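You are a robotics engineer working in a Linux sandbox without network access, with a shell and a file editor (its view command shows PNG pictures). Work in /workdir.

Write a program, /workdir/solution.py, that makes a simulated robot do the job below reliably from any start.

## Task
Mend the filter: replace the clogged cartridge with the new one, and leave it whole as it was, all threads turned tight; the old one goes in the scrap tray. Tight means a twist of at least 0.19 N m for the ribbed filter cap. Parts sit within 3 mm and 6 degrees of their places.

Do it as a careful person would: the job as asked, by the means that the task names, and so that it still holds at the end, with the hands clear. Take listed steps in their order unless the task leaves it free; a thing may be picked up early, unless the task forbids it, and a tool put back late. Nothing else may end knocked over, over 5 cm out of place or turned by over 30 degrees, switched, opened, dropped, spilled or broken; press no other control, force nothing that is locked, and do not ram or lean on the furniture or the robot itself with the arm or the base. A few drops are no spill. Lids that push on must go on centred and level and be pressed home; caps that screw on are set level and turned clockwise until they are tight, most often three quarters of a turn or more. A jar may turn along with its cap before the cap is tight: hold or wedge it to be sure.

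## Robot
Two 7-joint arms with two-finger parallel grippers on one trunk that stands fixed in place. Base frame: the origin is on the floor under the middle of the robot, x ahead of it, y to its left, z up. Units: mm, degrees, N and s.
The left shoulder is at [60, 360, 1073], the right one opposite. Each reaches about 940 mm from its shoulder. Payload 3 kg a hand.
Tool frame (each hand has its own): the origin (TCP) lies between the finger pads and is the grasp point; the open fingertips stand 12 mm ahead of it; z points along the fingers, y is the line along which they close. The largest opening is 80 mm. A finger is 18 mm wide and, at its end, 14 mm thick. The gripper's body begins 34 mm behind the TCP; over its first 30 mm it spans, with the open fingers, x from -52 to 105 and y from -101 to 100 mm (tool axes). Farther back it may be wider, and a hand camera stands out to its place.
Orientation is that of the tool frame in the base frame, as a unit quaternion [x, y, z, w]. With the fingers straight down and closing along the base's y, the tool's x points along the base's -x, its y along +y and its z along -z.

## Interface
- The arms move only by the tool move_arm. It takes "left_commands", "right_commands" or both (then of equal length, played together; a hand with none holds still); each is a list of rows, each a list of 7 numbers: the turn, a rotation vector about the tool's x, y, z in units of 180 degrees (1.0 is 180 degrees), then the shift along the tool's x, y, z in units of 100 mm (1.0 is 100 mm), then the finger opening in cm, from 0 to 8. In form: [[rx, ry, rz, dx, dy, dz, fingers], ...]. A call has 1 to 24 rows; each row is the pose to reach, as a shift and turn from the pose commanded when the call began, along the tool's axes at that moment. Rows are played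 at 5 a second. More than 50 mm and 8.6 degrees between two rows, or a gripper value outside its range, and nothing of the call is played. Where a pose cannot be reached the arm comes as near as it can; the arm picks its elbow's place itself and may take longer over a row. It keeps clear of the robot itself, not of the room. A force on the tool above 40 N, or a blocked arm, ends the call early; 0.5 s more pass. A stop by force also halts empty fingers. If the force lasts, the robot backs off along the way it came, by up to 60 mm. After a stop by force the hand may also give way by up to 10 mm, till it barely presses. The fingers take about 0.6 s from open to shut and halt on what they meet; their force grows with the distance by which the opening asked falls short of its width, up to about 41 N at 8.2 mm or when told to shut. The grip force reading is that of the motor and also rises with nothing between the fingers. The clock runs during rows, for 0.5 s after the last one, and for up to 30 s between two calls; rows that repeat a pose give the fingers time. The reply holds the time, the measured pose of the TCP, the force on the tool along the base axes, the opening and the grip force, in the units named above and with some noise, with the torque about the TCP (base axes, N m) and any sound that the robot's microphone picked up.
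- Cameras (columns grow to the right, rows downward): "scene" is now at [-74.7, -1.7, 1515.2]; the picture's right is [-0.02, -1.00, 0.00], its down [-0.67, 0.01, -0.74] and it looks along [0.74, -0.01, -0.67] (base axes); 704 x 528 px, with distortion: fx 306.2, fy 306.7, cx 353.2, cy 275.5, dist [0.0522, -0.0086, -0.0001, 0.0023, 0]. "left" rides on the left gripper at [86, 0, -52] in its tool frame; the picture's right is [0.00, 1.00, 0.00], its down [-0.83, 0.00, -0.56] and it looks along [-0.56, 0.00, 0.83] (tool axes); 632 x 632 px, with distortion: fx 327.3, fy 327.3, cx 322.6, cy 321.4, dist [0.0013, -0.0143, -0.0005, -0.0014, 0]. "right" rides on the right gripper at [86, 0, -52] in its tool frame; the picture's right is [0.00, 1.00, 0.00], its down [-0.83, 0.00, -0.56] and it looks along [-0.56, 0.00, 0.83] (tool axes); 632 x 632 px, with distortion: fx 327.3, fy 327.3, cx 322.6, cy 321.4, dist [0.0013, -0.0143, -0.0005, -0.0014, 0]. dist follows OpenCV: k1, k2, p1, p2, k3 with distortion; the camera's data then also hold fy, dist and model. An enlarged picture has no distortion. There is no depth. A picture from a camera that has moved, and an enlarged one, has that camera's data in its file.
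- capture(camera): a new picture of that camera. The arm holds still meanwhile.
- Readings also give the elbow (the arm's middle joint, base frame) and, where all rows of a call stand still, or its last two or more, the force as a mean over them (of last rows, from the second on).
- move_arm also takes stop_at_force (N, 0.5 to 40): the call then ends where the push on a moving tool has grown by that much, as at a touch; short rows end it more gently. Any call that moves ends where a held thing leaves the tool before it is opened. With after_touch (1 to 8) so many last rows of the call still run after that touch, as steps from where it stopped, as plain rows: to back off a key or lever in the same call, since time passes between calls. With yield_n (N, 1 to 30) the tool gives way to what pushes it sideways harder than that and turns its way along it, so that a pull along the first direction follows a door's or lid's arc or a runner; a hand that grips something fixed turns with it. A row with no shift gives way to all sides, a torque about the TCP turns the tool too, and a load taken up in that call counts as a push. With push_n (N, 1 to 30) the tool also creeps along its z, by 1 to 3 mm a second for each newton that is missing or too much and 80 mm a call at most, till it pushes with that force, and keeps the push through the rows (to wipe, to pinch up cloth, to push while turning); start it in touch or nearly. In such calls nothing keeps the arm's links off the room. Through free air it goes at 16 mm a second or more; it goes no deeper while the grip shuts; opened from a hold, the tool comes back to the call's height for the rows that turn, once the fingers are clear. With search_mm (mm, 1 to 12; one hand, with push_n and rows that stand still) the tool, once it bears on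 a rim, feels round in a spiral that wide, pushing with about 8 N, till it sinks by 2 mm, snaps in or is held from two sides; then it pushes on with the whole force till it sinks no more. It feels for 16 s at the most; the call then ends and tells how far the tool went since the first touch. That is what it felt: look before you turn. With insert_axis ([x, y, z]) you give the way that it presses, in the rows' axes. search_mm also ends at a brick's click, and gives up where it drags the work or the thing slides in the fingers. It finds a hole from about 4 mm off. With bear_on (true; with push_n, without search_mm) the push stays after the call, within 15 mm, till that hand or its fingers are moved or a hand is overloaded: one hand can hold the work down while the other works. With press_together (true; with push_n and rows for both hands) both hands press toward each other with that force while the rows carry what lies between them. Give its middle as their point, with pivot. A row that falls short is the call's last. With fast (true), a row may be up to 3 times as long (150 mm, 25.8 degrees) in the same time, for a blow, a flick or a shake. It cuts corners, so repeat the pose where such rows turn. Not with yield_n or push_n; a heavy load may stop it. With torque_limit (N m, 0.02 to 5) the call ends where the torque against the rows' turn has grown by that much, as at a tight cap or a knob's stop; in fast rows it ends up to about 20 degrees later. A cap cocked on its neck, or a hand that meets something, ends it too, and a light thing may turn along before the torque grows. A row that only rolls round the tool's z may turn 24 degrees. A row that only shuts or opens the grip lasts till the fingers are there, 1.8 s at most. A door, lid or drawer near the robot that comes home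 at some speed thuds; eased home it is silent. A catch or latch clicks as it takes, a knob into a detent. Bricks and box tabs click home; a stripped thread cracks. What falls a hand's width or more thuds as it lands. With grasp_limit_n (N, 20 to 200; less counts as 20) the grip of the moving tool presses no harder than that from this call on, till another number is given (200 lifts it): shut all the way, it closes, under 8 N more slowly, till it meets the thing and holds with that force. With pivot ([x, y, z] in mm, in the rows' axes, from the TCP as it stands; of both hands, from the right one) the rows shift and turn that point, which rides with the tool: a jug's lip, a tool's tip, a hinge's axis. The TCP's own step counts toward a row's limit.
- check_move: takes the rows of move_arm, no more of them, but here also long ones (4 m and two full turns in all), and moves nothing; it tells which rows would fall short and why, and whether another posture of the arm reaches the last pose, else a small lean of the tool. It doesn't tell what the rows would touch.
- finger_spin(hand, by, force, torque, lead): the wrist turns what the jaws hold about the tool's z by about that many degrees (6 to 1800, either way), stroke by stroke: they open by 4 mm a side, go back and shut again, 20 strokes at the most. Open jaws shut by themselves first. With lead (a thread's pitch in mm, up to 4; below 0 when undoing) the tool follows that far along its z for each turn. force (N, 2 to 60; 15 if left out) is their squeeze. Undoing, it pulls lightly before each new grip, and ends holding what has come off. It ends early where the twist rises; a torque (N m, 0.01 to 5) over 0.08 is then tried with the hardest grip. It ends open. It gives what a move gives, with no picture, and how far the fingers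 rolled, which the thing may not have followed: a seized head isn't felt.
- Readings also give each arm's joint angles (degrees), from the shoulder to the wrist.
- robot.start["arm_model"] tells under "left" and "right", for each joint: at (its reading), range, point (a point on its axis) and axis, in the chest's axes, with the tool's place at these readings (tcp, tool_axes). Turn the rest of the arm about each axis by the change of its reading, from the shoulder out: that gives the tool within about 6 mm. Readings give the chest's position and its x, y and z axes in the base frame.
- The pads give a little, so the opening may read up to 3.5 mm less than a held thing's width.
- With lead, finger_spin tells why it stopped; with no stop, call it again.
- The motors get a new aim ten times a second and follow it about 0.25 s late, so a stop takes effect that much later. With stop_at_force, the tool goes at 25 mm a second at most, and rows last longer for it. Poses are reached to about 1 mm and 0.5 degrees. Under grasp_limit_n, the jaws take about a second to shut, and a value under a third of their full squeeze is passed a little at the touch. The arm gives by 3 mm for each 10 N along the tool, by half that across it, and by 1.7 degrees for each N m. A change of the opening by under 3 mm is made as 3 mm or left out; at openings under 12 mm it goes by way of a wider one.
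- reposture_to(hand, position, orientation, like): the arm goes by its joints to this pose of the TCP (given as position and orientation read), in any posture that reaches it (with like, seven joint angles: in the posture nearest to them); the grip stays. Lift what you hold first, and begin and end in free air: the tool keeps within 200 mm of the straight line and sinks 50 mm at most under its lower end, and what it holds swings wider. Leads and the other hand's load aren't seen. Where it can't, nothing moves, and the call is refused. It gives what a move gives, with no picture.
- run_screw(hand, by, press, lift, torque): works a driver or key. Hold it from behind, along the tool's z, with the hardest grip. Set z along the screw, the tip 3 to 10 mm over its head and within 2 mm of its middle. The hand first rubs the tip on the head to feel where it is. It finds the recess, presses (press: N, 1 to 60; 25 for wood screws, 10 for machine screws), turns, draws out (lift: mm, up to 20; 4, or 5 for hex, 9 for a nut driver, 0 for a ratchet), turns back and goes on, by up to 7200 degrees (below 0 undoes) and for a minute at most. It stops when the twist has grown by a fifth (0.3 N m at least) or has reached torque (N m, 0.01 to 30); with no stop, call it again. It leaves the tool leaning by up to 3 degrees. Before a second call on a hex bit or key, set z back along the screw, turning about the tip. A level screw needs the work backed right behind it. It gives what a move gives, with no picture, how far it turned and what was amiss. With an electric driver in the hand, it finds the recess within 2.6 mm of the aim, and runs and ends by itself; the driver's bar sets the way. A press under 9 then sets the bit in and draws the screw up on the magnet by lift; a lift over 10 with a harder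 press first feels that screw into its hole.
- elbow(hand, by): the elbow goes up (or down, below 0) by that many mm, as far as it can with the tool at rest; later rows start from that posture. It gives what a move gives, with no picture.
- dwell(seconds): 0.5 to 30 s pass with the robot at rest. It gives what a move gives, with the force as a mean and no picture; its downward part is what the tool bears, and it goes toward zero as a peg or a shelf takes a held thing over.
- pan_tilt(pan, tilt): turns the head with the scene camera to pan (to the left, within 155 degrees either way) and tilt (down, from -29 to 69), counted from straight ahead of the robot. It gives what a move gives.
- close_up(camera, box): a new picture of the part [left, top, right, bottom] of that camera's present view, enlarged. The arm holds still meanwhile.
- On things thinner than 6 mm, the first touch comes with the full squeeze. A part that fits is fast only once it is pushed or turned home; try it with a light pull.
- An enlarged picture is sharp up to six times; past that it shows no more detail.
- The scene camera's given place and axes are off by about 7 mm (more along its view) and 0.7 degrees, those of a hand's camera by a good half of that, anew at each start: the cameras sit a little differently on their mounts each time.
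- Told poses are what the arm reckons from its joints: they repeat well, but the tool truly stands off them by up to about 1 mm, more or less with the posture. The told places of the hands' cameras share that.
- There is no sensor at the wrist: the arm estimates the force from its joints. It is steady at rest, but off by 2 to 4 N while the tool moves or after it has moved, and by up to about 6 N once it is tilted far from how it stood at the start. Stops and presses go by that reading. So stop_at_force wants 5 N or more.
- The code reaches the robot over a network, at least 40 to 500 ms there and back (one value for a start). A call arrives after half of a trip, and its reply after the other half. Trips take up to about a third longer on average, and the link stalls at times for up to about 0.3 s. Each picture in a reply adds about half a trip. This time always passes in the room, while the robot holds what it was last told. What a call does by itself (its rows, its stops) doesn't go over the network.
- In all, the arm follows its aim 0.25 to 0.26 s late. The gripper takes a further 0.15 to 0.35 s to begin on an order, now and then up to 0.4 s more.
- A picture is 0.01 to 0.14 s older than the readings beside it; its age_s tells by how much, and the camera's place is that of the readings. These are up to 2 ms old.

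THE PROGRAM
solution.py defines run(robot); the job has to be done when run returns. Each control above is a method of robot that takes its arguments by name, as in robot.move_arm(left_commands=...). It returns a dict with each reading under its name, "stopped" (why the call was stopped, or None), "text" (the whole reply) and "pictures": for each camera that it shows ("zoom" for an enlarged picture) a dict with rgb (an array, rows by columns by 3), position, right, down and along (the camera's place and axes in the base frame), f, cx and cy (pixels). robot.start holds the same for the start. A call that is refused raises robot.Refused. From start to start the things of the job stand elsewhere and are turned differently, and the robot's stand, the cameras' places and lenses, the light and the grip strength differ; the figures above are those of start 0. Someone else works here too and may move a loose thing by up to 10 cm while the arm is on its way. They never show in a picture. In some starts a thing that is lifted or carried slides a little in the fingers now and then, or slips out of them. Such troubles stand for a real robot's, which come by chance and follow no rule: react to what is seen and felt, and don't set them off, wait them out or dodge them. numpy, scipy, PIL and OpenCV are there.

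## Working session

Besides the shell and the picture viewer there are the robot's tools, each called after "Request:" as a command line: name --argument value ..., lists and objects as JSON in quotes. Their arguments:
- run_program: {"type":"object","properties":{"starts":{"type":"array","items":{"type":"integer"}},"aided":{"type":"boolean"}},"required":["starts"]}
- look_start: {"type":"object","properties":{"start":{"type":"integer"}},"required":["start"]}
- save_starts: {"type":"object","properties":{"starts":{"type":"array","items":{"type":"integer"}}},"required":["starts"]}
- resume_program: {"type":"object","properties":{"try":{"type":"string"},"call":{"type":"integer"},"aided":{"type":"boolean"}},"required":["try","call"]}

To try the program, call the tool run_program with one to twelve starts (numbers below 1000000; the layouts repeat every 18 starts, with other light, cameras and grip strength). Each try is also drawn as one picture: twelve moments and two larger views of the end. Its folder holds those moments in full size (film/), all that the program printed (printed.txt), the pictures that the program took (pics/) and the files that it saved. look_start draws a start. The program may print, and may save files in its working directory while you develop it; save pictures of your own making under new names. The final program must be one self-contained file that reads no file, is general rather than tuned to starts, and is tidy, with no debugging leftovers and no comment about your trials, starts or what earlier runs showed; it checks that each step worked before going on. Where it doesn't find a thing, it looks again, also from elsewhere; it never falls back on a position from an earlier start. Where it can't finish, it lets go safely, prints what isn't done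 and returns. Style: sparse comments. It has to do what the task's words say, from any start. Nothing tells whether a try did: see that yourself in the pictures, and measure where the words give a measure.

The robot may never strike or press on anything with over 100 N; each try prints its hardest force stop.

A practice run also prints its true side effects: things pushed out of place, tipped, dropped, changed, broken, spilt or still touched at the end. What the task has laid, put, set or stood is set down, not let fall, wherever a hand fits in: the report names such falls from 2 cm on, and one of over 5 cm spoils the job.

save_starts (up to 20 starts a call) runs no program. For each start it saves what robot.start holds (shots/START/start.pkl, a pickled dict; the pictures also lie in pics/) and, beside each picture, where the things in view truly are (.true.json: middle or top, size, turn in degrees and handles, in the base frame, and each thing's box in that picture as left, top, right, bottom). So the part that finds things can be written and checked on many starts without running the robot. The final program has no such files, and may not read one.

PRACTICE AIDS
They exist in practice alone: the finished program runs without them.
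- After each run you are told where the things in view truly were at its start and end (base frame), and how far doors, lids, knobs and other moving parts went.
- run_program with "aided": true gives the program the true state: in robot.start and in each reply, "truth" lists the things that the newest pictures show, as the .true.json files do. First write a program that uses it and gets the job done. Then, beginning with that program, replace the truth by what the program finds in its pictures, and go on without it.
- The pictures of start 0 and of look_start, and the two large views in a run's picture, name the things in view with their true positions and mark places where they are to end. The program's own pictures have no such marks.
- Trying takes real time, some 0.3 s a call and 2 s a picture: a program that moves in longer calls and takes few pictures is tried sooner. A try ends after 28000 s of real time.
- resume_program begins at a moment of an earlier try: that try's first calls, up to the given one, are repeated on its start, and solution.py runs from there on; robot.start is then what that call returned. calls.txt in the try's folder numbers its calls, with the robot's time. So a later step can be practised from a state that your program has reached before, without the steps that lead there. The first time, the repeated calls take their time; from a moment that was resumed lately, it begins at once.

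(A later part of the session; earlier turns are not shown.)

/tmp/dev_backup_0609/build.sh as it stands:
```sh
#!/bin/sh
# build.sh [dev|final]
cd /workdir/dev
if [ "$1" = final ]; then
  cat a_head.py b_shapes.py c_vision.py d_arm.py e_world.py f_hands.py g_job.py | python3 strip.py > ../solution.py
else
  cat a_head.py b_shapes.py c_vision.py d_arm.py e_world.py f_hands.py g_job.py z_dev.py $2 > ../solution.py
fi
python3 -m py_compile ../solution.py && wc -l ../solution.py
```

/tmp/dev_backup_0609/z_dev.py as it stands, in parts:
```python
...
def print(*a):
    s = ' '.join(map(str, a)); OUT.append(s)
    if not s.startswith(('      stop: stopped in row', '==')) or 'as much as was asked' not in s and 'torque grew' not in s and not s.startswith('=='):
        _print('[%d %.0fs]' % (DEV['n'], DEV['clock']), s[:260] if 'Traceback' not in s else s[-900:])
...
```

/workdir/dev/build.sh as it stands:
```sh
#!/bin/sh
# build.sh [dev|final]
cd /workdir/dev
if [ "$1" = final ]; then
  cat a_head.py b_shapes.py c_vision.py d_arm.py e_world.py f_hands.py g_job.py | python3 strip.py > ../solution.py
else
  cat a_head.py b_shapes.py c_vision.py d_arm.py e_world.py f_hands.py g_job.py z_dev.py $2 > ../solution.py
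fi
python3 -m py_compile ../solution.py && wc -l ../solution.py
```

Request:
run_program --starts '[412,413,414,415,416,417,418,419,420,421,422,423]'

```text
start 412: the program ran to its end; ended at 671 s after 316 calls; force stops 0; side effects: none; picture: runs/042_start412/film.png
truly, at the start (base frame, mm): washer filter body middle [790.0, -137.0, 802.0], turned -141.0 degrees; cartridge middle [633.0, -98.0, 794.0], turned -146.0 degrees; ribbed filter cap middle [790.0, -137.0, 882.0], turned -141.0 degrees; clogged cartridge middle [790.0, -137.0, 837.0], turned -141.0 degrees; scrap tray top [720.0, 210.0, 744.0], turned -90.0 degrees; scrap tray middle [720.0, 210.0, 757.0], turned -90.0 degrees
truly, at the end (base frame, mm): washer filter body middle [790.0, -136.0, 802.0], turned -141.0 degrees; cartridge middle [789.0, -136.0, 837.0], turned -147.0 degrees; ribbed filter cap middle [790.0, -136.0, 882.0], turned -146.0 degrees; clogged cartridge middle [714.0, 213.0, 798.0], turned -120.0 degrees; scrap tray top [720.0, 210.0, 744.0], turned -90.0 degrees
The filter is mended.

start 413: the program ran to its end; ended at 643 s after 321 calls; force stops 0; side effects: none; picture: runs/042_start413/film.png
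truly, at the start (base frame, mm): washer filter body middle [711.0, 54.0, 802.0], turned -82.0 degrees; cartridge middle [665.0, -172.0, 794.0], turned -38.0 degrees; ribbed filter cap middle [711.0, 54.0, 882.0], turned -82.0 degrees; clogged cartridge middle [711.0, 54.0, 837.0], turned -82.0 degrees; scrap tray top [720.0, 360.0, 744.0], turned -90.0 degrees; scrap tray middle [720.0, 360.0, 757.0], turned -90.0 degrees; filter leaflet middle [964.0, 151.0, 873.0], turned -78.0 degrees
truly, at the end (base frame, mm): washer filter body middle [711.0, 54.0, 802.0], turned -82.0 degrees; cartridge middle [712.0, 54.0, 837.0], turned -36.0 degrees; ribbed filter cap middle [711.0, 54.0, 882.0], turned 55.0 degrees; clogged cartridge middle [728.0, 374.0, 798.0], turned -50.0 degrees; scrap tray top [720.0, 360.0, 744.0], turned -90.0 degrees
The filter is mended.

start 414: the program ran to its end; ended at 740 s after 341 calls; force stops 0; side effects: none; picture: runs/042_start414/film.png
truly, at the start (base frame, mm): washer filter body middle [741.0, -124.0, 802.0], turned -112.0 degrees; cartridge middle [674.0, -344.0, 794.0], turned -13.0 degrees; ribbed filter cap middle [741.0, -124.0, 882.0], turned -112.0 degrees; clogged cartridge middle [741.0, -124.0, 837.0], turned -112.0 degrees; scrap tray top [670.0, 260.0, 744.0], turned -90.0 degrees; scrap tray middle [670.0, 260.0, 757.0], turned -90.0 degrees
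truly, at the end (base frame, mm): washer filter body middle [741.0, -125.0, 802.0], turned -112.0 degrees; cartridge middle [742.0, -125.0, 837.0], turned 15.0 degrees; ribbed filter cap middle [741.0, -125.0, 882.0], turned -102.0 degrees; clogged cartridge middle [676.0, 268.0, 798.0], turned -87.0 degrees; scrap tray top [670.0, 260.0, 744.0], turned -90.0 degrees
Trouble: the cap has moved.
The filter is mended.

start 415: the program ran to its end; ended at 654 s after 349 calls; force stops 0; side effects: none; picture: runs/042_start415/film.png
truly, at the start (base frame, mm): washer filter body middle [578.0, -100.0, 802.0], turned -73.0 degrees; cartridge middle [604.0, -290.0, 794.0], turned -173.0 degrees; ribbed filter cap middle [578.0, -100.0, 882.0], turned -73.0 degrees; clogged cartridge middle [578.0, -100.0, 837.0], turned -73.0 degrees; scrap tray top [620.0, 260.0, 744.0], turned -90.0 degrees; scrap tray middle [620.0, 260.0, 757.0], turned -90.0 degrees
truly, at the end (base frame, mm): washer filter body middle [578.0, -100.0, 802.0], turned -73.0 degrees; cartridge middle [578.0, -99.0, 837.0], turned -155.0 degrees; ribbed filter cap middle [578.0, -100.0, 882.0], turned 105.0 degrees; clogged cartridge middle [617.0, 268.0, 798.0], turned -52.0 degrees; scrap tray top [620.0, 260.0, 744.0], turned -90.0 degrees; scrap tray middle [620.0, 260.0, 757.0], turned -90.0 degrees
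Trouble: the cap slipped out of the fingers.
The filter is mended.

start 416: the program ran to its end; ended at 657 s after 322 calls; force stops 0; side effects: none; picture: runs/042_start416/film.png
truly, at the start (base frame, mm): washer filter body middle [676.0, -34.0, 802.0], turned -95.0 degrees; cartridge middle [772.0, -208.0, 794.0], turned 131.0 degrees; ribbed filter cap middle [676.0, -34.0, 882.0], turned -95.0 degrees; clogged cartridge middle [676.0, -34.0, 837.0], turned -95.0 degrees; scrap tray top [720.0, 210.0, 744.0], turned -90.0 degrees; scrap tray middle [720.0, 210.0, 757.0], turned -90.0 degrees
truly, at the end (base frame, mm): washer filter body middle [676.0, -34.0, 802.0], turned -95.0 degrees; cartridge middle [676.0, -34.0, 837.0], turned 153.0 degrees; ribbed filter cap middle [676.0, -34.0, 882.0], turned -92.0 degrees; clogged cartridge middle [725.0, 218.0, 798.0], turned -77.0 degrees; scrap tray top [720.0, 210.0, 744.0], turned -90.0 degrees
The filter is mended.

start 417: the program ran to its end; ended at 653 s after 322 calls; force stops 0; side effects: none; picture: runs/042_start417/film.png
truly, at the start (base frame, mm): washer filter body middle [759.0, -148.0, 802.0], turned -152.0 degrees; cartridge middle [719.0, -304.0, 794.0], turned 58.0 degrees; ribbed filter cap middle [759.0, -148.0, 882.0], turned -152.0 degrees; clogged cartridge middle [759.0, -148.0, 837.0], turned -152.0 degrees; scrap tray top [720.0, 260.0, 744.0], turned -90.0 degrees; scrap tray middle [720.0, 260.0, 757.0], turned -90.0 degrees
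truly, at the end (base frame, mm): washer filter body middle [759.0, -149.0, 802.0], turned -152.0 degrees; cartridge middle [759.0, -149.0, 837.0], turned 64.0 degrees; ribbed filter cap middle [759.0, -149.0, 882.0], turned -90.0 degrees; clogged cartridge middle [725.0, 269.0, 798.0], turned -133.0 degrees; scrap tray top [720.0, 260.0, 744.0], turned -90.0 degrees
The filter is mended.

start 418: the program ran to its end; ended at 783 s after 383 calls; force stops 0; side effects: none; picture: runs/042_start418/film.png
truly, at the start (base frame, mm): washer filter body middle [751.0, 17.0, 802.0], turned -137.0 degrees; cartridge middle [592.0, -7.0, 794.0], turned -3.0 degrees; ribbed filter cap middle [751.0, 17.0, 882.0], turned -137.0 degrees; clogged cartridge middle [751.0, 17.0, 837.0], turned -137.0 degrees; scrap tray top [720.0, 310.0, 744.0], turned -90.0 degrees; scrap tray middle [720.0, 310.0, 757.0], turned -90.0 degrees
truly, at the end (base frame, mm): washer filter body middle [751.0, 16.0, 802.0], turned -137.0 degrees; cartridge middle [752.0, 16.0, 837.0], turned 138.0 degrees; ribbed filter cap middle [751.0, 16.0, 882.0], turned -150.0 degrees; clogged cartridge middle [714.0, 319.0, 798.0], turned -105.0 degrees; scrap tray top [720.0, 310.0, 744.0], turned -90.0 degrees
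Trouble: the new cartridge slipped out of the fingers.
The filter is mended.

start 419: the program ran to its end; ended at 593 s after 321 calls; force stops 0; side effects: none; picture: runs/042_start419/film.png
truly, at the start (base frame, mm): washer filter body middle [643.0, -162.0, 802.0], turned -126.0 degrees; cartridge middle [483.0, -85.0, 794.0], turned 154.0 degrees; ribbed filter cap middle [643.0, -162.0, 882.0], turned -126.0 degrees; clogged cartridge middle [643.0, -162.0, 837.0], turned -126.0 degrees; scrap tray top [570.0, 210.0, 744.0], turned -90.0 degrees; scrap tray middle [570.0, 210.0, 757.0], turned -90.0 degrees
truly, at the end (base frame, mm): washer filter body middle [643.0, -161.0, 802.0], turned -126.0 degrees; cartridge middle [644.0, -162.0, 837.0], turned 141.0 degrees; ribbed filter cap middle [643.0, -161.0, 882.0], turned -122.0 degrees; clogged cartridge middle [568.0, 218.0, 798.0], turned -106.0 degrees; scrap tray top [570.0, 210.0, 744.0], turned -90.0 degrees; scrap tray middle [570.0, 210.0, 757.0], turned -90.0 degrees
The filter is mended.

start 420: the program ran to its end; ended at 649 s after 344 calls; force stops 0; side effects: none; picture: runs/042_start420/film.png
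truly, at the start (base frame, mm): washer filter body middle [713.0, -41.0, 802.0], turned -80.0 degrees; cartridge middle [652.0, -262.0, 794.0], turned -171.0 degrees; ribbed filter cap middle [713.0, -41.0, 882.0], turned -80.0 degrees; clogged cartridge middle [713.0, -41.0, 837.0], turned -80.0 degrees; scrap tray top [720.0, 210.0, 744.0], turned -90.0 degrees; scrap tray middle [720.0, 210.0, 757.0], turned -90.0 degrees
truly, at the end (base frame, mm): washer filter body middle [713.0, -41.0, 802.0], turned -80.0 degrees; cartridge middle [713.0, -41.0, 837.0], turned -147.0 degrees; ribbed filter cap middle [713.0, -41.0, 882.0], turned -116.0 degrees; clogged cartridge middle [720.0, 217.0, 798.0], turned -63.0 degrees; scrap tray top [720.0, 210.0, 744.0], turned -90.0 degrees
Trouble: the cap slipped out of the fingers.
The filter is mended.

start 421: the program ran to its end; ended at 638 s after 335 calls; force stops 0; side effects: none; picture: runs/042_start421/film.png
truly, at the start (base frame, mm): washer filter body middle [560.0, -1.0, 802.0], turned -71.0 degrees; cartridge middle [658.0, -366.0, 794.0], turned 113.0 degrees; ribbed filter cap middle [560.0, -1.0, 882.0], turned -71.0 degrees; clogged cartridge middle [560.0, -1.0, 837.0], turned -71.0 degrees; scrap tray top [570.0, 310.0, 744.0], turned -90.0 degrees; scrap tray middle [570.0, 310.0, 757.0], turned -90.0 degrees
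truly, at the end (base frame, mm): washer filter body middle [560.0, 0.0, 802.0], turned -71.0 degrees; cartridge middle [559.0, 0.0, 837.0], turned 152.0 degrees; ribbed filter cap middle [560.0, 0.0, 882.0], turned -78.0 degrees; clogged cartridge middle [575.0, 315.0, 798.0], turned -39.0 degrees; scrap tray top [570.0, 310.0, 744.0], turned -90.0 degrees; scrap tray middle [570.0, 310.0, 757.0], turned -90.0 degrees
The filter is mended.

start 422: the program ran to its end; ended at 600 s after 319 calls; force stops 0; side effects: none; picture: runs/042_start422/film.png
truly, at the start (base frame, mm): washer filter body middle [657.0, -13.0, 802.0], turned -88.0 degrees; cartridge middle [680.0, -210.0, 794.0], turned 5.0 degrees; ribbed filter cap middle [657.0, -13.0, 882.0], turned -88.0 degrees; clogged cartridge middle [657.0, -13.0, 837.0], turned -88.0 degrees; scrap tray top [620.0, 210.0, 744.0], turned -90.0 degrees; scrap tray middle [620.0, 210.0, 757.0], turned -90.0 degrees
truly, at the end (base frame, mm): washer filter body middle [657.0, -13.0, 802.0], turned -88.0 degrees; cartridge middle [657.0, -13.0, 837.0], turned 26.0 degrees; ribbed filter cap middle [657.0, -13.0, 882.0], turned -98.0 degrees; clogged cartridge middle [625.0, 215.0, 798.0], turned -74.0 degrees; scrap tray top [620.0, 210.0, 744.0], turned -90.0 degrees; scrap tray middle [620.0, 210.0, 757.0], turned -90.0 degrees
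The filter is mended.

start 423: the program ran to its end; ended at 666 s after 331 calls; force stops 0; side effects: none; picture: runs/042_start423/film.png
truly, at the start (base frame, mm): washer filter body middle [807.0, -108.0, 802.0], turned -63.0 degrees; cartridge middle [664.0, -138.0, 794.0], turned 28.0 degrees; ribbed filter cap middle [807.0, -108.0, 882.0], turned -63.0 degrees; clogged cartridge middle [807.0, -108.0, 837.0], turned -63.0 degrees; scrap tray top [770.0, 360.0, 744.0], turned -90.0 degrees; scrap tray middle [770.0, 360.0, 757.0], turned -90.0 degrees
truly, at the end (base frame, mm): washer filter body middle [807.0, -108.0, 802.0], turned -63.0 degrees; cartridge middle [807.0, -108.0, 837.0], turned 17.0 degrees; ribbed filter cap middle [807.0, -108.0, 882.0], turned -74.0 degrees; clogged cartridge middle [770.0, 365.0, 798.0], turned -28.0 degrees; scrap tray top [770.0, 360.0, 744.0], turned -90.0 degrees
The filter is mended.
```

```bash
cd /workdir; python3 - <<'E'
import cv2,glob,numpy as np
ims=[]
for s in range(412,424):
    im=cv2.imread(f'runs/042_start{s}/film.png')[600:1000,53:586]
    im=cv2.resize(im[130:330,150:480],(495,300),interpolation=cv2.INTER_CUBIC); cv2.putText(im,str(s),(5,20),0,0.7,(255,255,255),2); ims.append(im)
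cv2.imwrite('/tmp/ends.png',np.vstack([np.hstack(ims[i:i+3]) for i in range(0,12,3)]))
ims=[]
for s in range(412,424):
    fs=sorted([f for f in glob.glob(f'runs/042_start{s}/pics/*right.png')],key=lambda f:int(f.split('/')[-1].split('_')[0]))
    im=cv2.resize(cv2.imread(fs[-1]),(380,380),interpolation=cv2.INTER_AREA); cv2.putText(im,str(s),(5,20),0,0.7,(255,255,255),2); ims.append(im)
cv2.imwrite('/tmp/ends2.png',np.vstack([np.hstack(ims[i:i+4]) for i in range(0,12,4)]))
E
```

```text
(no output)
```

View /tmp/ends.png

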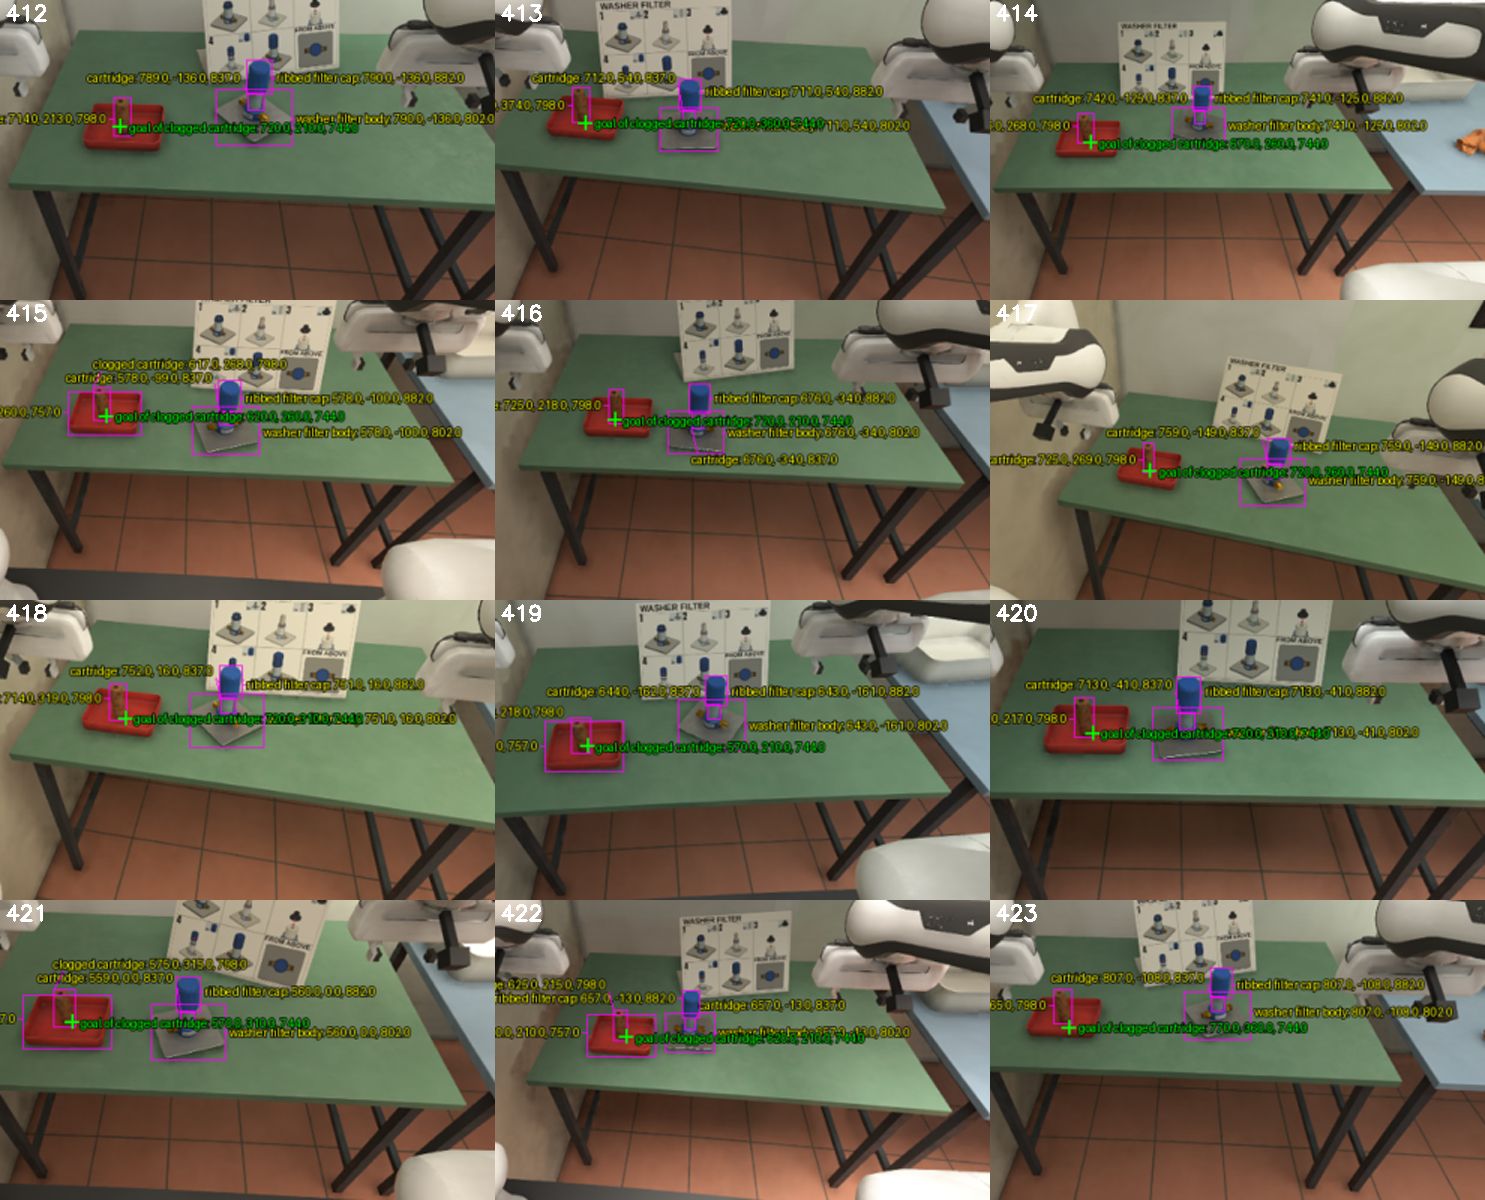

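View /tmp/ends2.png

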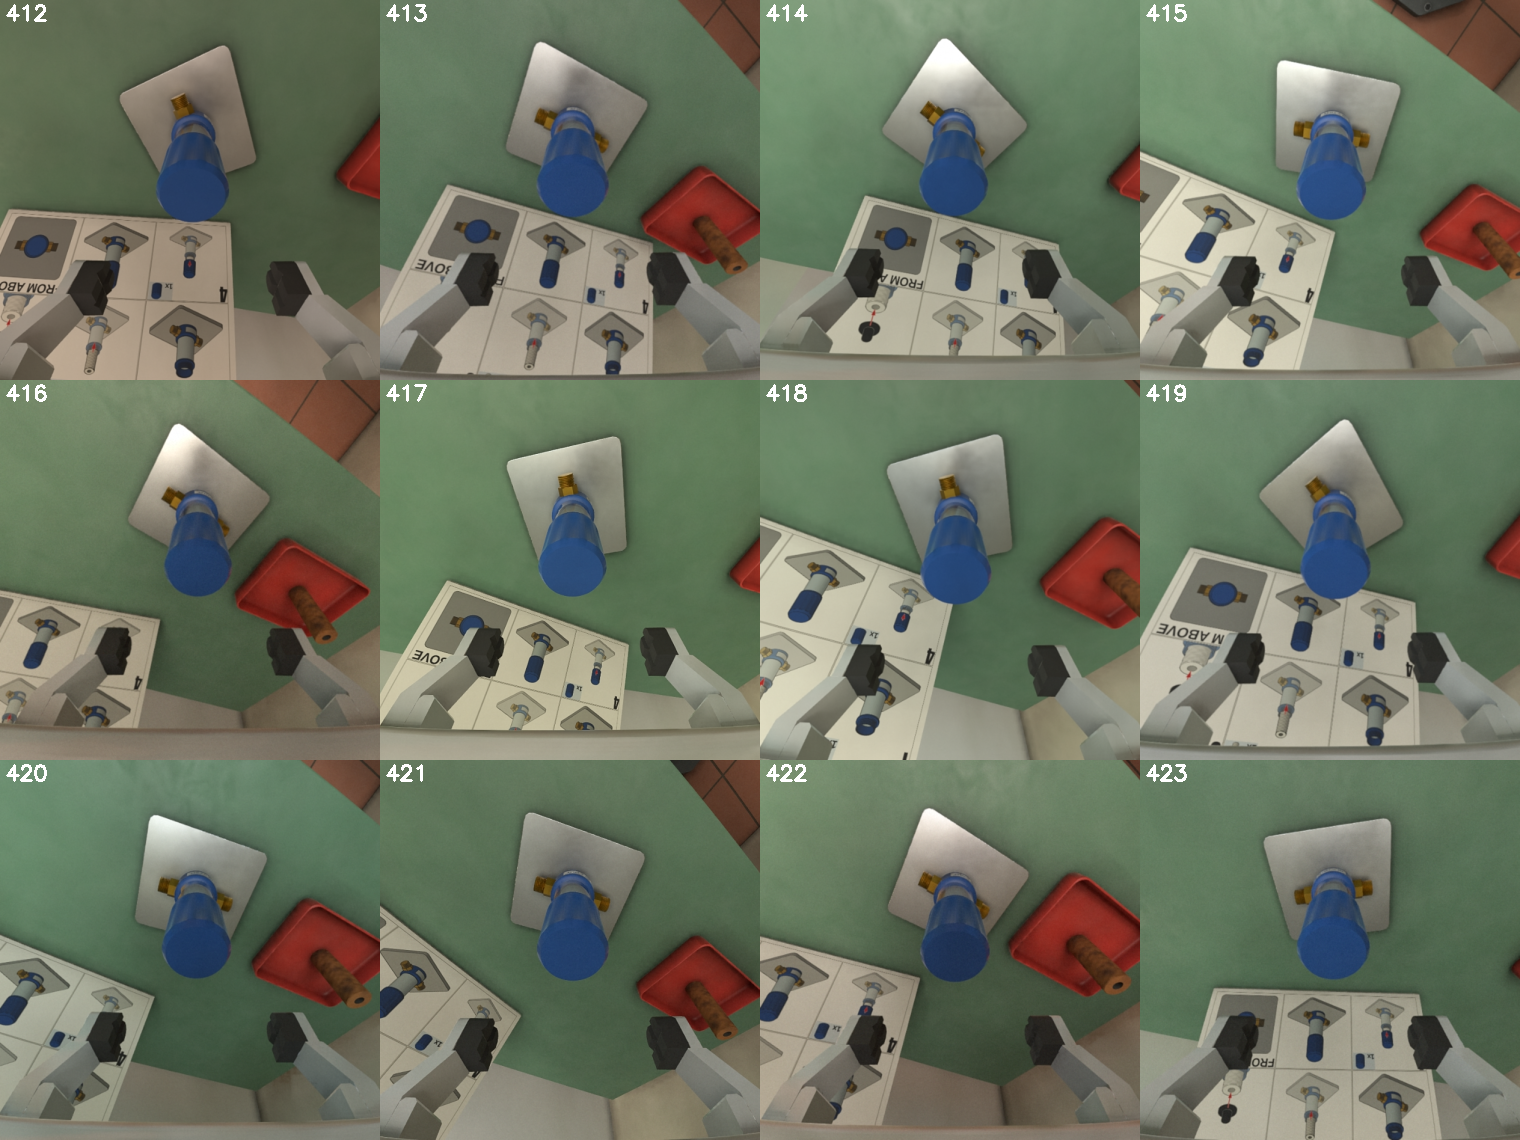

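Request:
run_program --starts '[424,425,426,427,428,429,430,431,432,433,434,435]'

```text
start 424: the program ran to its end; ended at 621 s after 319 calls; force stops 0; side effects: none; picture: runs/043_start424/film.png
truly, at the start (base frame, mm): washer filter body middle [738.0, 26.0, 802.0], turned -122.0 degrees; cartridge middle [886.0, -87.0, 794.0], turned -103.0 degrees; ribbed filter cap middle [738.0, 26.0, 882.0], turned -122.0 degrees; clogged cartridge middle [738.0, 26.0, 837.0], turned -122.0 degrees; scrap tray top [670.0, 360.0, 744.0], turned -90.0 degrees; scrap tray middle [670.0, 360.0, 757.0], turned -90.0 degrees
truly, at the end (base frame, mm): washer filter body middle [738.0, 26.0, 802.0], turned -122.0 degrees; cartridge middle [739.0, 26.0, 837.0], turned -90.0 degrees; ribbed filter cap middle [738.0, 26.0, 882.0], turned -133.0 degrees; clogged cartridge middle [664.0, 362.0, 798.0], turned -97.0 degrees; scrap tray top [670.0, 360.0, 744.0], turned -90.0 degrees; scrap tray middle [670.0, 360.0, 757.0], turned -90.0 degrees
The filter is mended.

start 425: the program ran to its end; ended at 626 s after 340 calls; force stops 0; side effects: none; picture: runs/043_start425/film.png
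truly, at the start (base frame, mm): washer filter body middle [725.0, -40.0, 802.0], turned -174.0 degrees; cartridge middle [622.0, -254.0, 794.0], turned 5.0 degrees; ribbed filter cap middle [725.0, -40.0, 882.0], turned -174.0 degrees; clogged cartridge middle [725.0, -40.0, 837.0], turned -174.0 degrees; scrap tray top [670.0, 260.0, 744.0], turned -90.0 degrees
truly, at the end (base frame, mm): washer filter body middle [725.0, -40.0, 802.0], turned -174.0 degrees; cartridge middle [725.0, -40.0, 837.0], turned 21.0 degrees; ribbed filter cap middle [725.0, -40.0, 882.0], turned -4.0 degrees; clogged cartridge middle [670.0, 259.0, 798.0], turned -163.0 degrees; scrap tray top [670.0, 260.0, 744.0], turned -90.0 degrees
Trouble: the cap has moved.
The filter is mended.

start 426: the program ran to its end; ended at 667 s after 320 calls; force stops 0; side effects: none; picture: runs/043_start426/film.png
truly, at the start (base frame, mm): washer filter body middle [689.0, -165.0, 802.0], turned -15.0 degrees; cartridge middle [515.0, -397.0, 794.0], turned -129.0 degrees; ribbed filter cap middle [689.0, -165.0, 882.0], turned -15.0 degrees; clogged cartridge middle [689.0, -165.0, 837.0], turned -15.0 degrees; scrap tray top [620.0, 210.0, 744.0], turned -90.0 degrees; scrap tray middle [620.0, 210.0, 757.0], turned -90.0 degrees
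truly, at the end (base frame, mm): washer filter body middle [689.0, -165.0, 802.0], turned -15.0 degrees; cartridge middle [688.0, -166.0, 837.0], turned -103.0 degrees; ribbed filter cap middle [689.0, -165.0, 882.0], turned -25.0 degrees; clogged cartridge middle [621.0, 219.0, 798.0], turned 18.0 degrees; scrap tray top [620.0, 210.0, 744.0], turned -90.0 degrees; scrap tray middle [620.0, 210.0, 757.0], turned -90.0 degrees
The filter is mended.

start 427: the program ran to its end; ended at 663 s after 322 calls; force stops 0; side effects: none; picture: runs/043_start427/film.png
truly, at the start (base frame, mm): washer filter body middle [686.0, 8.0, 802.0], turned -77.0 degrees; cartridge middle [647.0, -194.0, 794.0], turned -155.0 degrees; ribbed filter cap middle [686.0, 8.0, 882.0], turned -77.0 degrees; clogged cartridge middle [686.0, 8.0, 837.0], turned -77.0 degrees; scrap tray top [620.0, 310.0, 744.0], turned -90.0 degrees; scrap tray middle [620.0, 310.0, 757.0], turned -90.0 degrees
truly, at the end (base frame, mm): washer filter body middle [686.0, 7.0, 802.0], turned -77.0 degrees; cartridge middle [686.0, 7.0, 837.0], turned -148.0 degrees; ribbed filter cap middle [686.0, 7.0, 882.0], turned -98.0 degrees; clogged cartridge middle [627.0, 317.0, 798.0], turned -48.0 degrees; scrap tray top [620.0, 310.0, 744.0], turned -90.0 degrees; scrap tray middle [620.0, 310.0, 757.0], turned -90.0 degrees
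The filter is mended.

start 428: the program ran to its end; ended at 633 s after 336 calls; force stops 0; side effects: none; picture: runs/043_start428/film.png
truly, at the start (base frame, mm): washer filter body middle [655.0, 52.0, 802.0], turned -103.0 degrees; cartridge middle [605.0, -134.0, 794.0], turned -36.0 degrees; ribbed filter cap middle [655.0, 52.0, 882.0], turned -103.0 degrees; clogged cartridge middle [655.0, 52.0, 837.0], turned -103.0 degrees; scrap tray top [670.0, 310.0, 744.0], turned -90.0 degrees; scrap tray middle [670.0, 310.0, 757.0], turned -90.0 degrees
truly, at the end (base frame, mm): washer filter body middle [655.0, 52.0, 802.0], turned -103.0 degrees; cartridge middle [655.0, 52.0, 837.0], turned -29.0 degrees; ribbed filter cap middle [655.0, 52.0, 882.0], turned -47.0 degrees; clogged cartridge middle [672.0, 315.0, 798.0], turned -76.0 degrees; scrap tray top [670.0, 310.0, 744.0], turned -90.0 degrees; scrap tray middle [670.0, 310.0, 757.0], turned -90.0 degrees
Trouble: the cap has moved.
The filter is mended.

start 429: the program ran to its end; ended at 631 s after 319 calls; force stops 0; side effects: none; picture: runs/043_start429/film.png
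truly, at the start (base frame, mm): washer filter body middle [638.0, -130.0, 802.0], turned -72.0 degrees; cartridge middle [505.0, -172.0, 794.0], turned -9.0 degrees; ribbed filter cap middle [638.0, -130.0, 882.0], turned -72.0 degrees; clogged cartridge middle [638.0, -130.0, 837.0], turned -72.0 degrees; scrap tray top [620.0, 210.0, 744.0], turned -90.0 degrees; scrap tray middle [620.0, 210.0, 757.0], turned -90.0 degrees
truly, at the end (base frame, mm): washer filter body middle [638.0, -129.0, 802.0], turned -73.0 degrees; cartridge middle [638.0, -129.0, 837.0], turned -19.0 degrees; ribbed filter cap middle [638.0, -129.0, 882.0], turned -86.0 degrees; clogged cartridge middle [619.0, 214.0, 798.0], turned -52.0 degrees; scrap tray top [620.0, 210.0, 744.0], turned -90.0 degrees; scrap tray middle [620.0, 210.0, 757.0], turned -90.0 degrees
The filter is mended.

start 430: the program ran to its end; ended at 1069 s after 562 calls; force stops 0; side effects: none; picture: runs/043_start430/film.png
truly, at the start (base frame, mm): washer filter body middle [790.0, -137.0, 802.0], turned -141.0 degrees; cartridge middle [633.0, -98.0, 794.0], turned -146.0 degrees; ribbed filter cap middle [790.0, -137.0, 882.0], turned -141.0 degrees; clogged cartridge middle [790.0, -137.0, 837.0], turned -141.0 degrees; scrap tray top [720.0, 210.0, 744.0], turned -90.0 degrees; scrap tray middle [720.0, 210.0, 757.0], turned -90.0 degrees
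truly, at the end (base frame, mm): washer filter body middle [790.0, -135.0, 802.0], turned -143.0 degrees; cartridge middle [790.0, -135.0, 837.0], turned -156.0 degrees; ribbed filter cap middle [790.0, -135.0, 882.0], turned -93.0 degrees; clogged cartridge middle [720.0, 218.0, 798.0], turned -114.0 degrees; scrap tray top [720.0, 210.0, 744.0], turned -90.0 degrees
Trouble: the fingers missed the old cartridge.
Trouble: the new cartridge slipped out of the fingers.
Trouble: the cap slipped out of the fingers.
Trouble: the cap slipped out of the fingers.
Trouble: it found no way there; nothing moved.
The filter is mended.

start 431: the program ran to its end; ended at 725 s after 345 calls; force stops 0; side effects: none; picture: runs/043_start431/film.png
truly, at the start (base frame, mm): washer filter body middle [711.0, 54.0, 802.0], turned -82.0 degrees; cartridge middle [665.0, -172.0, 794.0], turned -38.0 degrees; ribbed filter cap middle [711.0, 54.0, 882.0], turned -82.0 degrees; clogged cartridge middle [711.0, 54.0, 837.0], turned -82.0 degrees; scrap tray top [720.0, 360.0, 744.0], turned -90.0 degrees; scrap tray middle [720.0, 360.0, 757.0], turned -90.0 degrees
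truly, at the end (base frame, mm): washer filter body middle [711.0, 54.0, 802.0], turned -82.0 degrees; cartridge middle [711.0, 55.0, 837.0], turned -17.0 degrees; ribbed filter cap middle [711.0, 54.0, 882.0], turned 70.0 degrees; clogged cartridge middle [730.0, 371.0, 798.0], turned -57.0 degrees; scrap tray top [720.0, 360.0, 744.0], turned -90.0 degrees
Trouble: the cap has moved.
The filter is mended.

start 432: the program ran to its end; ended at 628 s after 321 calls; force stops 0; side effects: none; picture: runs/043_start432/film.png
truly, at the start (base frame, mm): washer filter body middle [741.0, -124.0, 802.0], turned -112.0 degrees; cartridge middle [674.0, -344.0, 794.0], turned -13.0 degrees; ribbed filter cap middle [741.0, -124.0, 882.0], turned -112.0 degrees; clogged cartridge middle [741.0, -124.0, 837.0], turned -112.0 degrees; scrap tray top [670.0, 260.0, 744.0], turned -90.0 degrees; scrap tray middle [670.0, 260.0, 757.0], turned -90.0 degrees
truly, at the end (base frame, mm): washer filter body middle [741.0, -125.0, 802.0], turned -111.0 degrees; cartridge middle [741.0, -125.0, 837.0], turned -3.0 degrees; ribbed filter cap middle [741.0, -125.0, 882.0], turned -117.0 degrees; clogged cartridge middle [670.0, 268.0, 798.0], turned -87.0 degrees; scrap tray top [670.0, 260.0, 744.0], turned -90.0 degrees
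The filter is mended.

start 433: the program ran to its end; ended at 597 s after 321 calls; force stops 0; side effects: none; picture: runs/043_start433/film.png
truly, at the start (base frame, mm): washer filter body middle [578.0, -100.0, 802.0], turned -73.0 degrees; cartridge middle [604.0, -290.0, 794.0], turned -173.0 degrees; ribbed filter cap middle [578.0, -100.0, 882.0], turned -73.0 degrees; clogged cartridge middle [578.0, -100.0, 837.0], turned -73.0 degrees; scrap tray top [620.0, 260.0, 744.0], turned -90.0 degrees; scrap tray middle [620.0, 260.0, 757.0], turned -90.0 degrees
truly, at the end (base frame, mm): washer filter body middle [578.0, -100.0, 802.0], turned -73.0 degrees; cartridge middle [578.0, -100.0, 837.0], turned -154.0 degrees; ribbed filter cap middle [578.0, -100.0, 882.0], turned -40.0 degrees; clogged cartridge middle [618.0, 263.0, 798.0], turned -46.0 degrees; scrap tray top [620.0, 260.0, 744.0], turned -90.0 degrees; scrap tray middle [620.0, 260.0, 757.0], turned -90.0 degrees
The filter is mended.

start 434: the program ran to its end; ended at 627 s after 324 calls; force stops 0; side effects: none; picture: runs/043_start434/film.png
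truly, at the start (base frame, mm): washer filter body middle [676.0, -34.0, 802.0], turned -95.0 degrees; cartridge middle [772.0, -208.0, 794.0], turned 131.0 degrees; ribbed filter cap middle [676.0, -34.0, 882.0], turned -95.0 degrees; clogged cartridge middle [676.0, -34.0, 837.0], turned -95.0 degrees; scrap tray top [720.0, 210.0, 744.0], turned -90.0 degrees; scrap tray middle [720.0, 210.0, 757.0], turned -90.0 degrees
truly, at the end (base frame, mm): washer filter body middle [676.0, -34.0, 802.0], turned -95.0 degrees; cartridge middle [676.0, -33.0, 837.0], turned 144.0 degrees; ribbed filter cap middle [676.0, -34.0, 882.0], turned -109.0 degrees; clogged cartridge middle [718.0, 217.0, 798.0], turned -70.0 degrees; scrap tray top [720.0, 210.0, 744.0], turned -90.0 degrees
The filter is mended.

start 435: the program ran to its end; ended at 615 s after 328 calls; force stops 0; side effects: none; picture: runs/043_start435/film.png
truly, at the start (base frame, mm): washer filter body middle [759.0, -148.0, 802.0], turned -152.0 degrees; cartridge middle [719.0, -304.0, 794.0], turned 58.0 degrees; ribbed filter cap middle [759.0, -148.0, 882.0], turned -152.0 degrees; clogged cartridge middle [759.0, -148.0, 837.0], turned -152.0 degrees; scrap tray top [720.0, 260.0, 744.0], turned -90.0 degrees; scrap tray middle [720.0, 260.0, 757.0], turned -90.0 degrees
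truly, at the end (base frame, mm): washer filter body middle [759.0, -149.0, 802.0], turned -152.0 degrees; cartridge middle [759.0, -149.0, 837.0], turned 78.0 degrees; ribbed filter cap middle [759.0, -149.0, 882.0], turned -110.0 degrees; clogged cartridge middle [717.0, 268.0, 798.0], turned -133.0 degrees; scrap tray top [720.0, 260.0, 744.0], turned -90.0 degrees
The filter is mended.
```

```bash
cd /workdir; ls runs/043_start430/pics | grep png | tr '\n' ' '; python3 - <<'E'
import cv2,glob,numpy as np
fs=sorted([f for f in glob.glob('runs/043_start430/pics/*.png') if 'scene' not in f and 'zoom' not in f],key=lambda f:int(f.split('/')[-1].split('_')[0]))
ims=[]
for f in fs:
    im=cv2.resize(cv2.imread(f)[60:560,66:566],(200,200),interpolation=cv2.INTER_AREA); cv2.putText(im,f.split('/')[-1][:5],(3,14),0,0.5,(255,255,255),1); ims.append(im)
ims=ims[12:]
while len(ims)%9: ims.append(0*ims[0])
rows=[np.hstack(ims[i:i+9]) for i in range(0,len(ims),9)]
cv2.imwrite('/tmp/a.png',np.vstack(rows[:5])); cv2.imwrite('/tmp/b.png',np.vstack(rows[5:])); print(len(rows))
E
```

```text
000_left.png 000_right.png 000_scene.png 010_scene.png 014_right.png 017_right.png 022_right.png 026_right.png 029_right.png 043_left.png 047_left.png 052_left.png 056_left.png 059_left.png 068_scene.png 072_right.png 075_right.png 079_right.png 129_right.png 131_right.png 143_scene.png 147_left.png 151_left.png 154_left.png 179_right.png 182_right.png 188_scene.png 192_left.png 195_left.png 199_left.png 212_left.png 214_left.png 220_left.png 231_right.png 235_right.png 238_right.png 241_right.png 244_right.png 256_right.png 259_right.png 264_right.png 268_right.png 271_right.png 274_right.png 278_right.png 281_right.png 284_right.png 298_right.png 300_right.png 314_left.png 317_left.png 321_left.png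 324_left.png 327_left.png 337_left.png 339_left.png 351_right.png 355_right.png 358_right.png 361_right.png 364_right.png 378_right.png 381_right.png 386_right.png 389_right.png 392_right.png 395_right.png 398_right.png 401_right.png 404_right.png 409_right.png 424_right.png 428_right.png 432_right.png 435_right.png 438_right.png 442_right.png 445_right.png 448_right.png 452_right.png 465_right.png 467_right.png 475_right.png 478_right.png 481_right.png 502_right.png 504_right.png 518_right.png 521_right.png 524_right.png 527_right.png 530_right.png 538_right.png 540_right.png 549_right.png 552_right.png 555_right.png 599_right.png 602_right.png 607_scene.png 610_left.png 613_left.png 10
```

View /tmp/a.png

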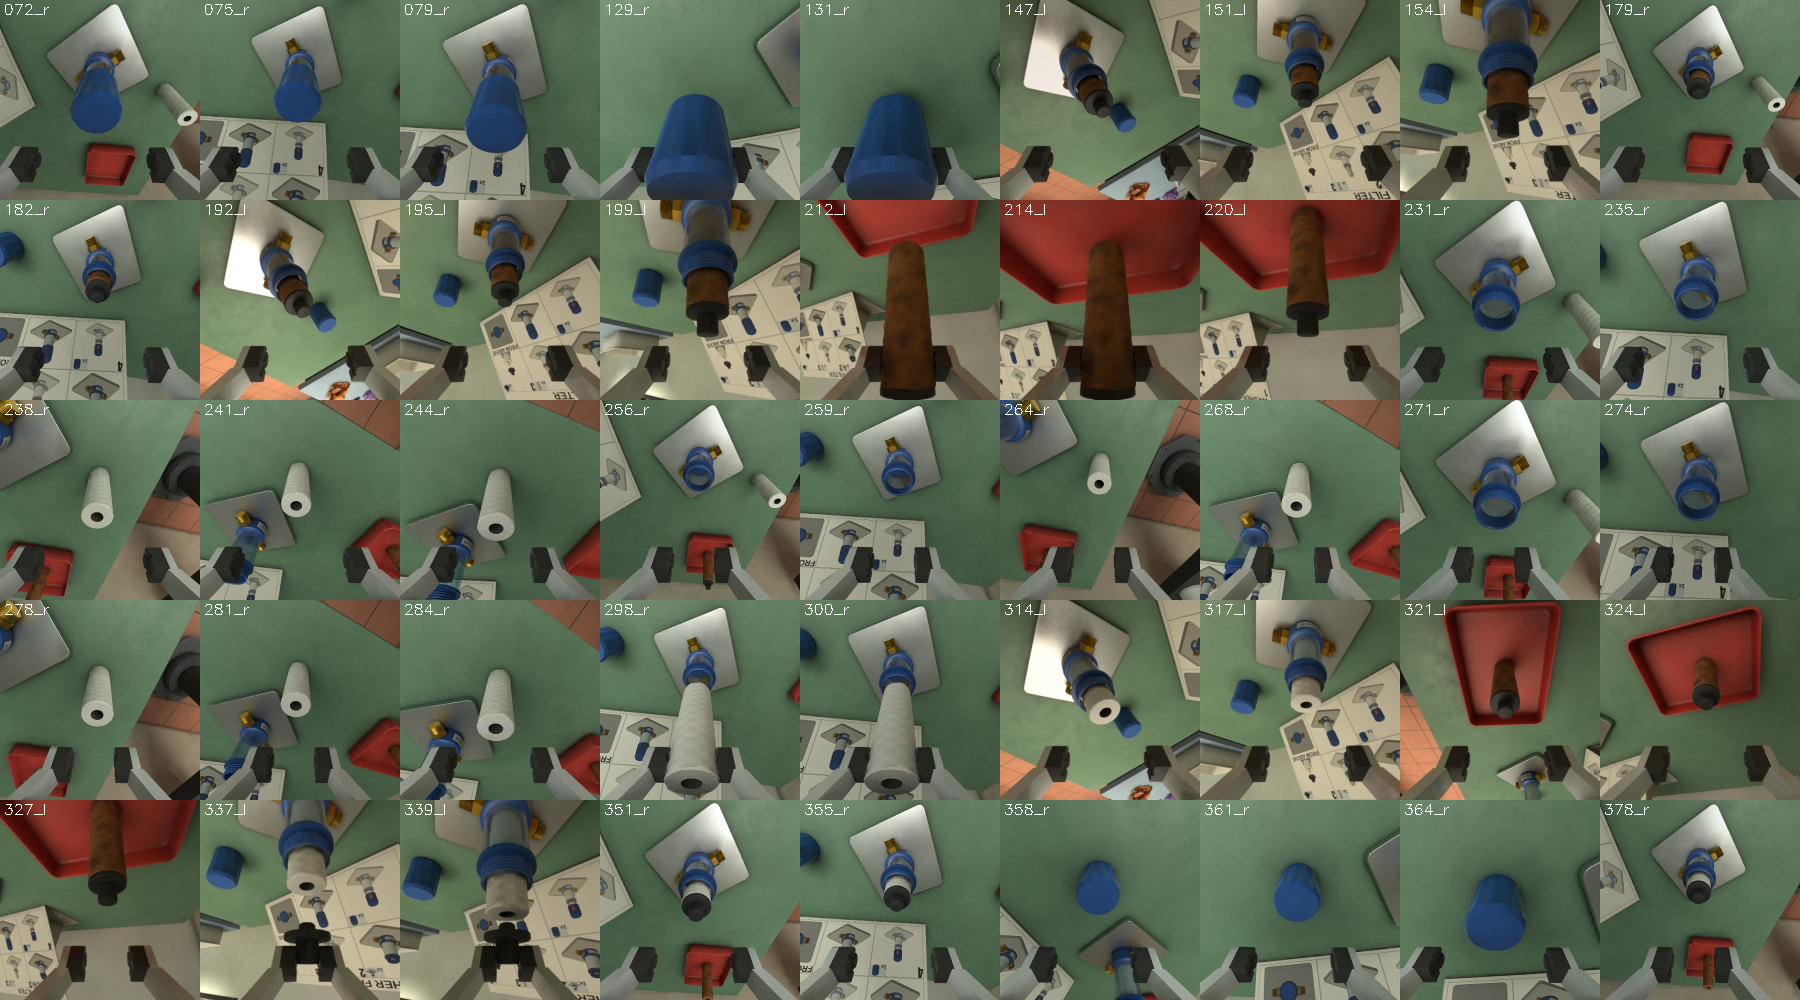

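View /tmp/b.png

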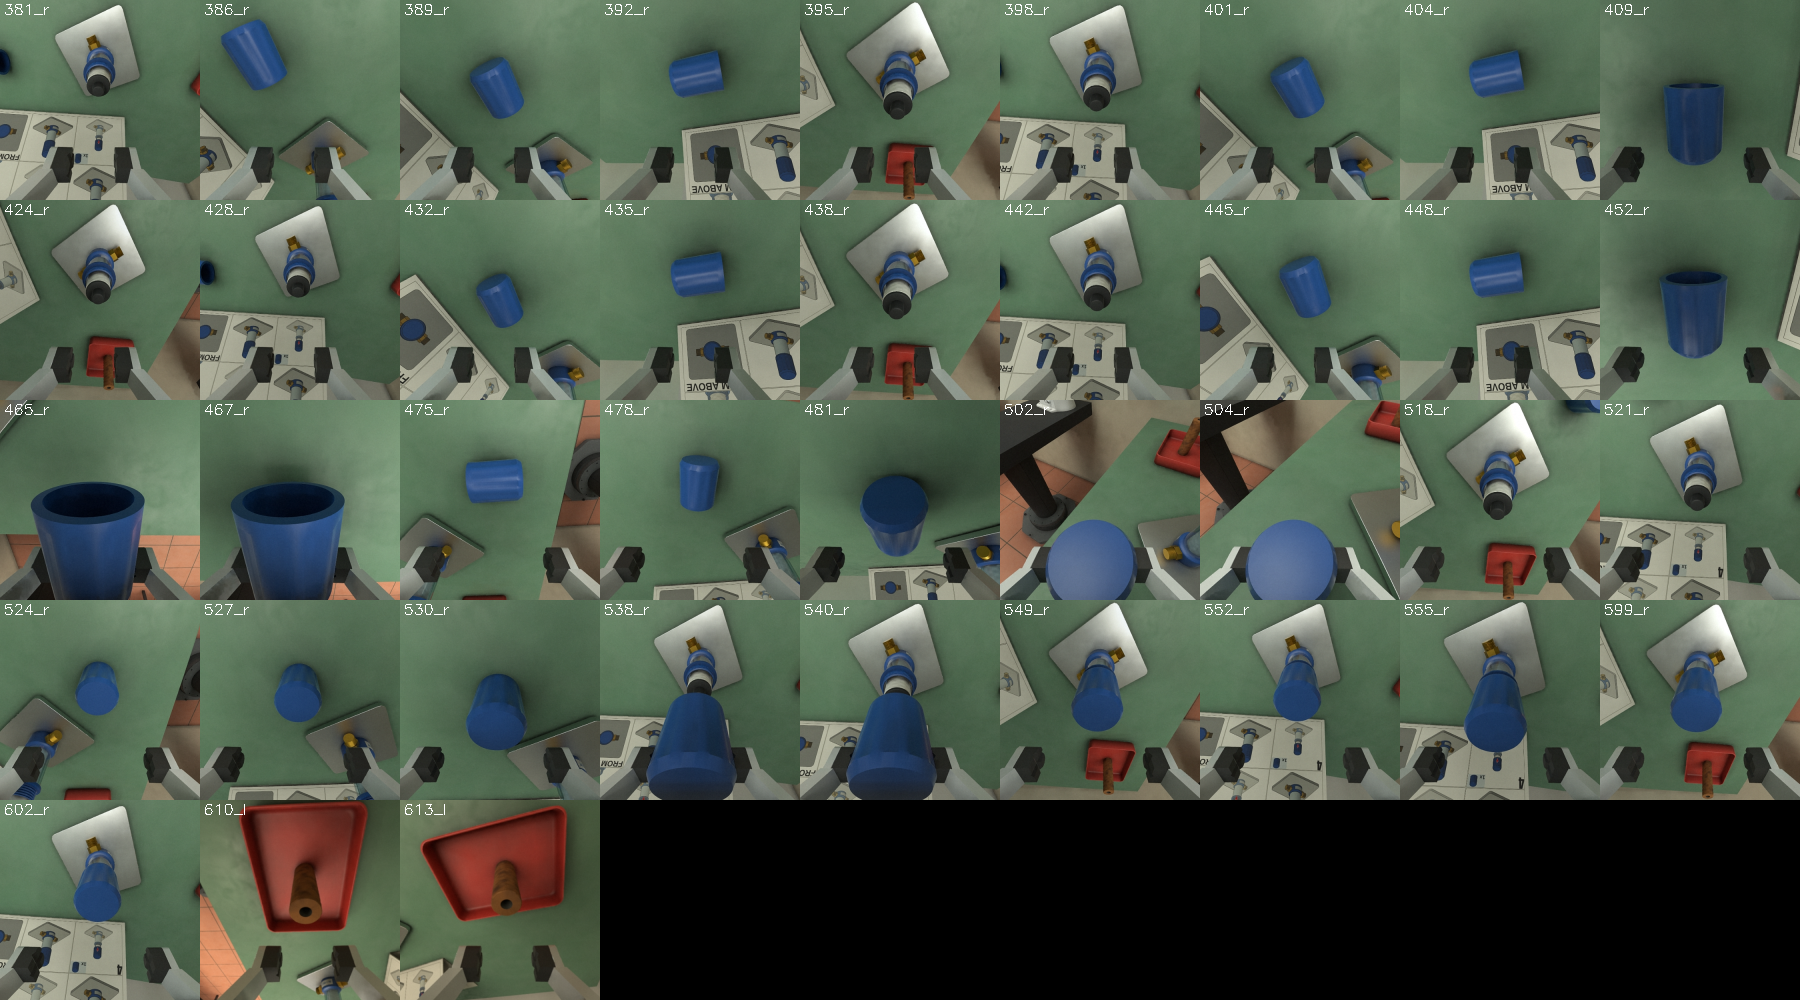

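```bash
cd /workdir/dev; ./build.sh dev
```

```text
1716 ../solution.py
```

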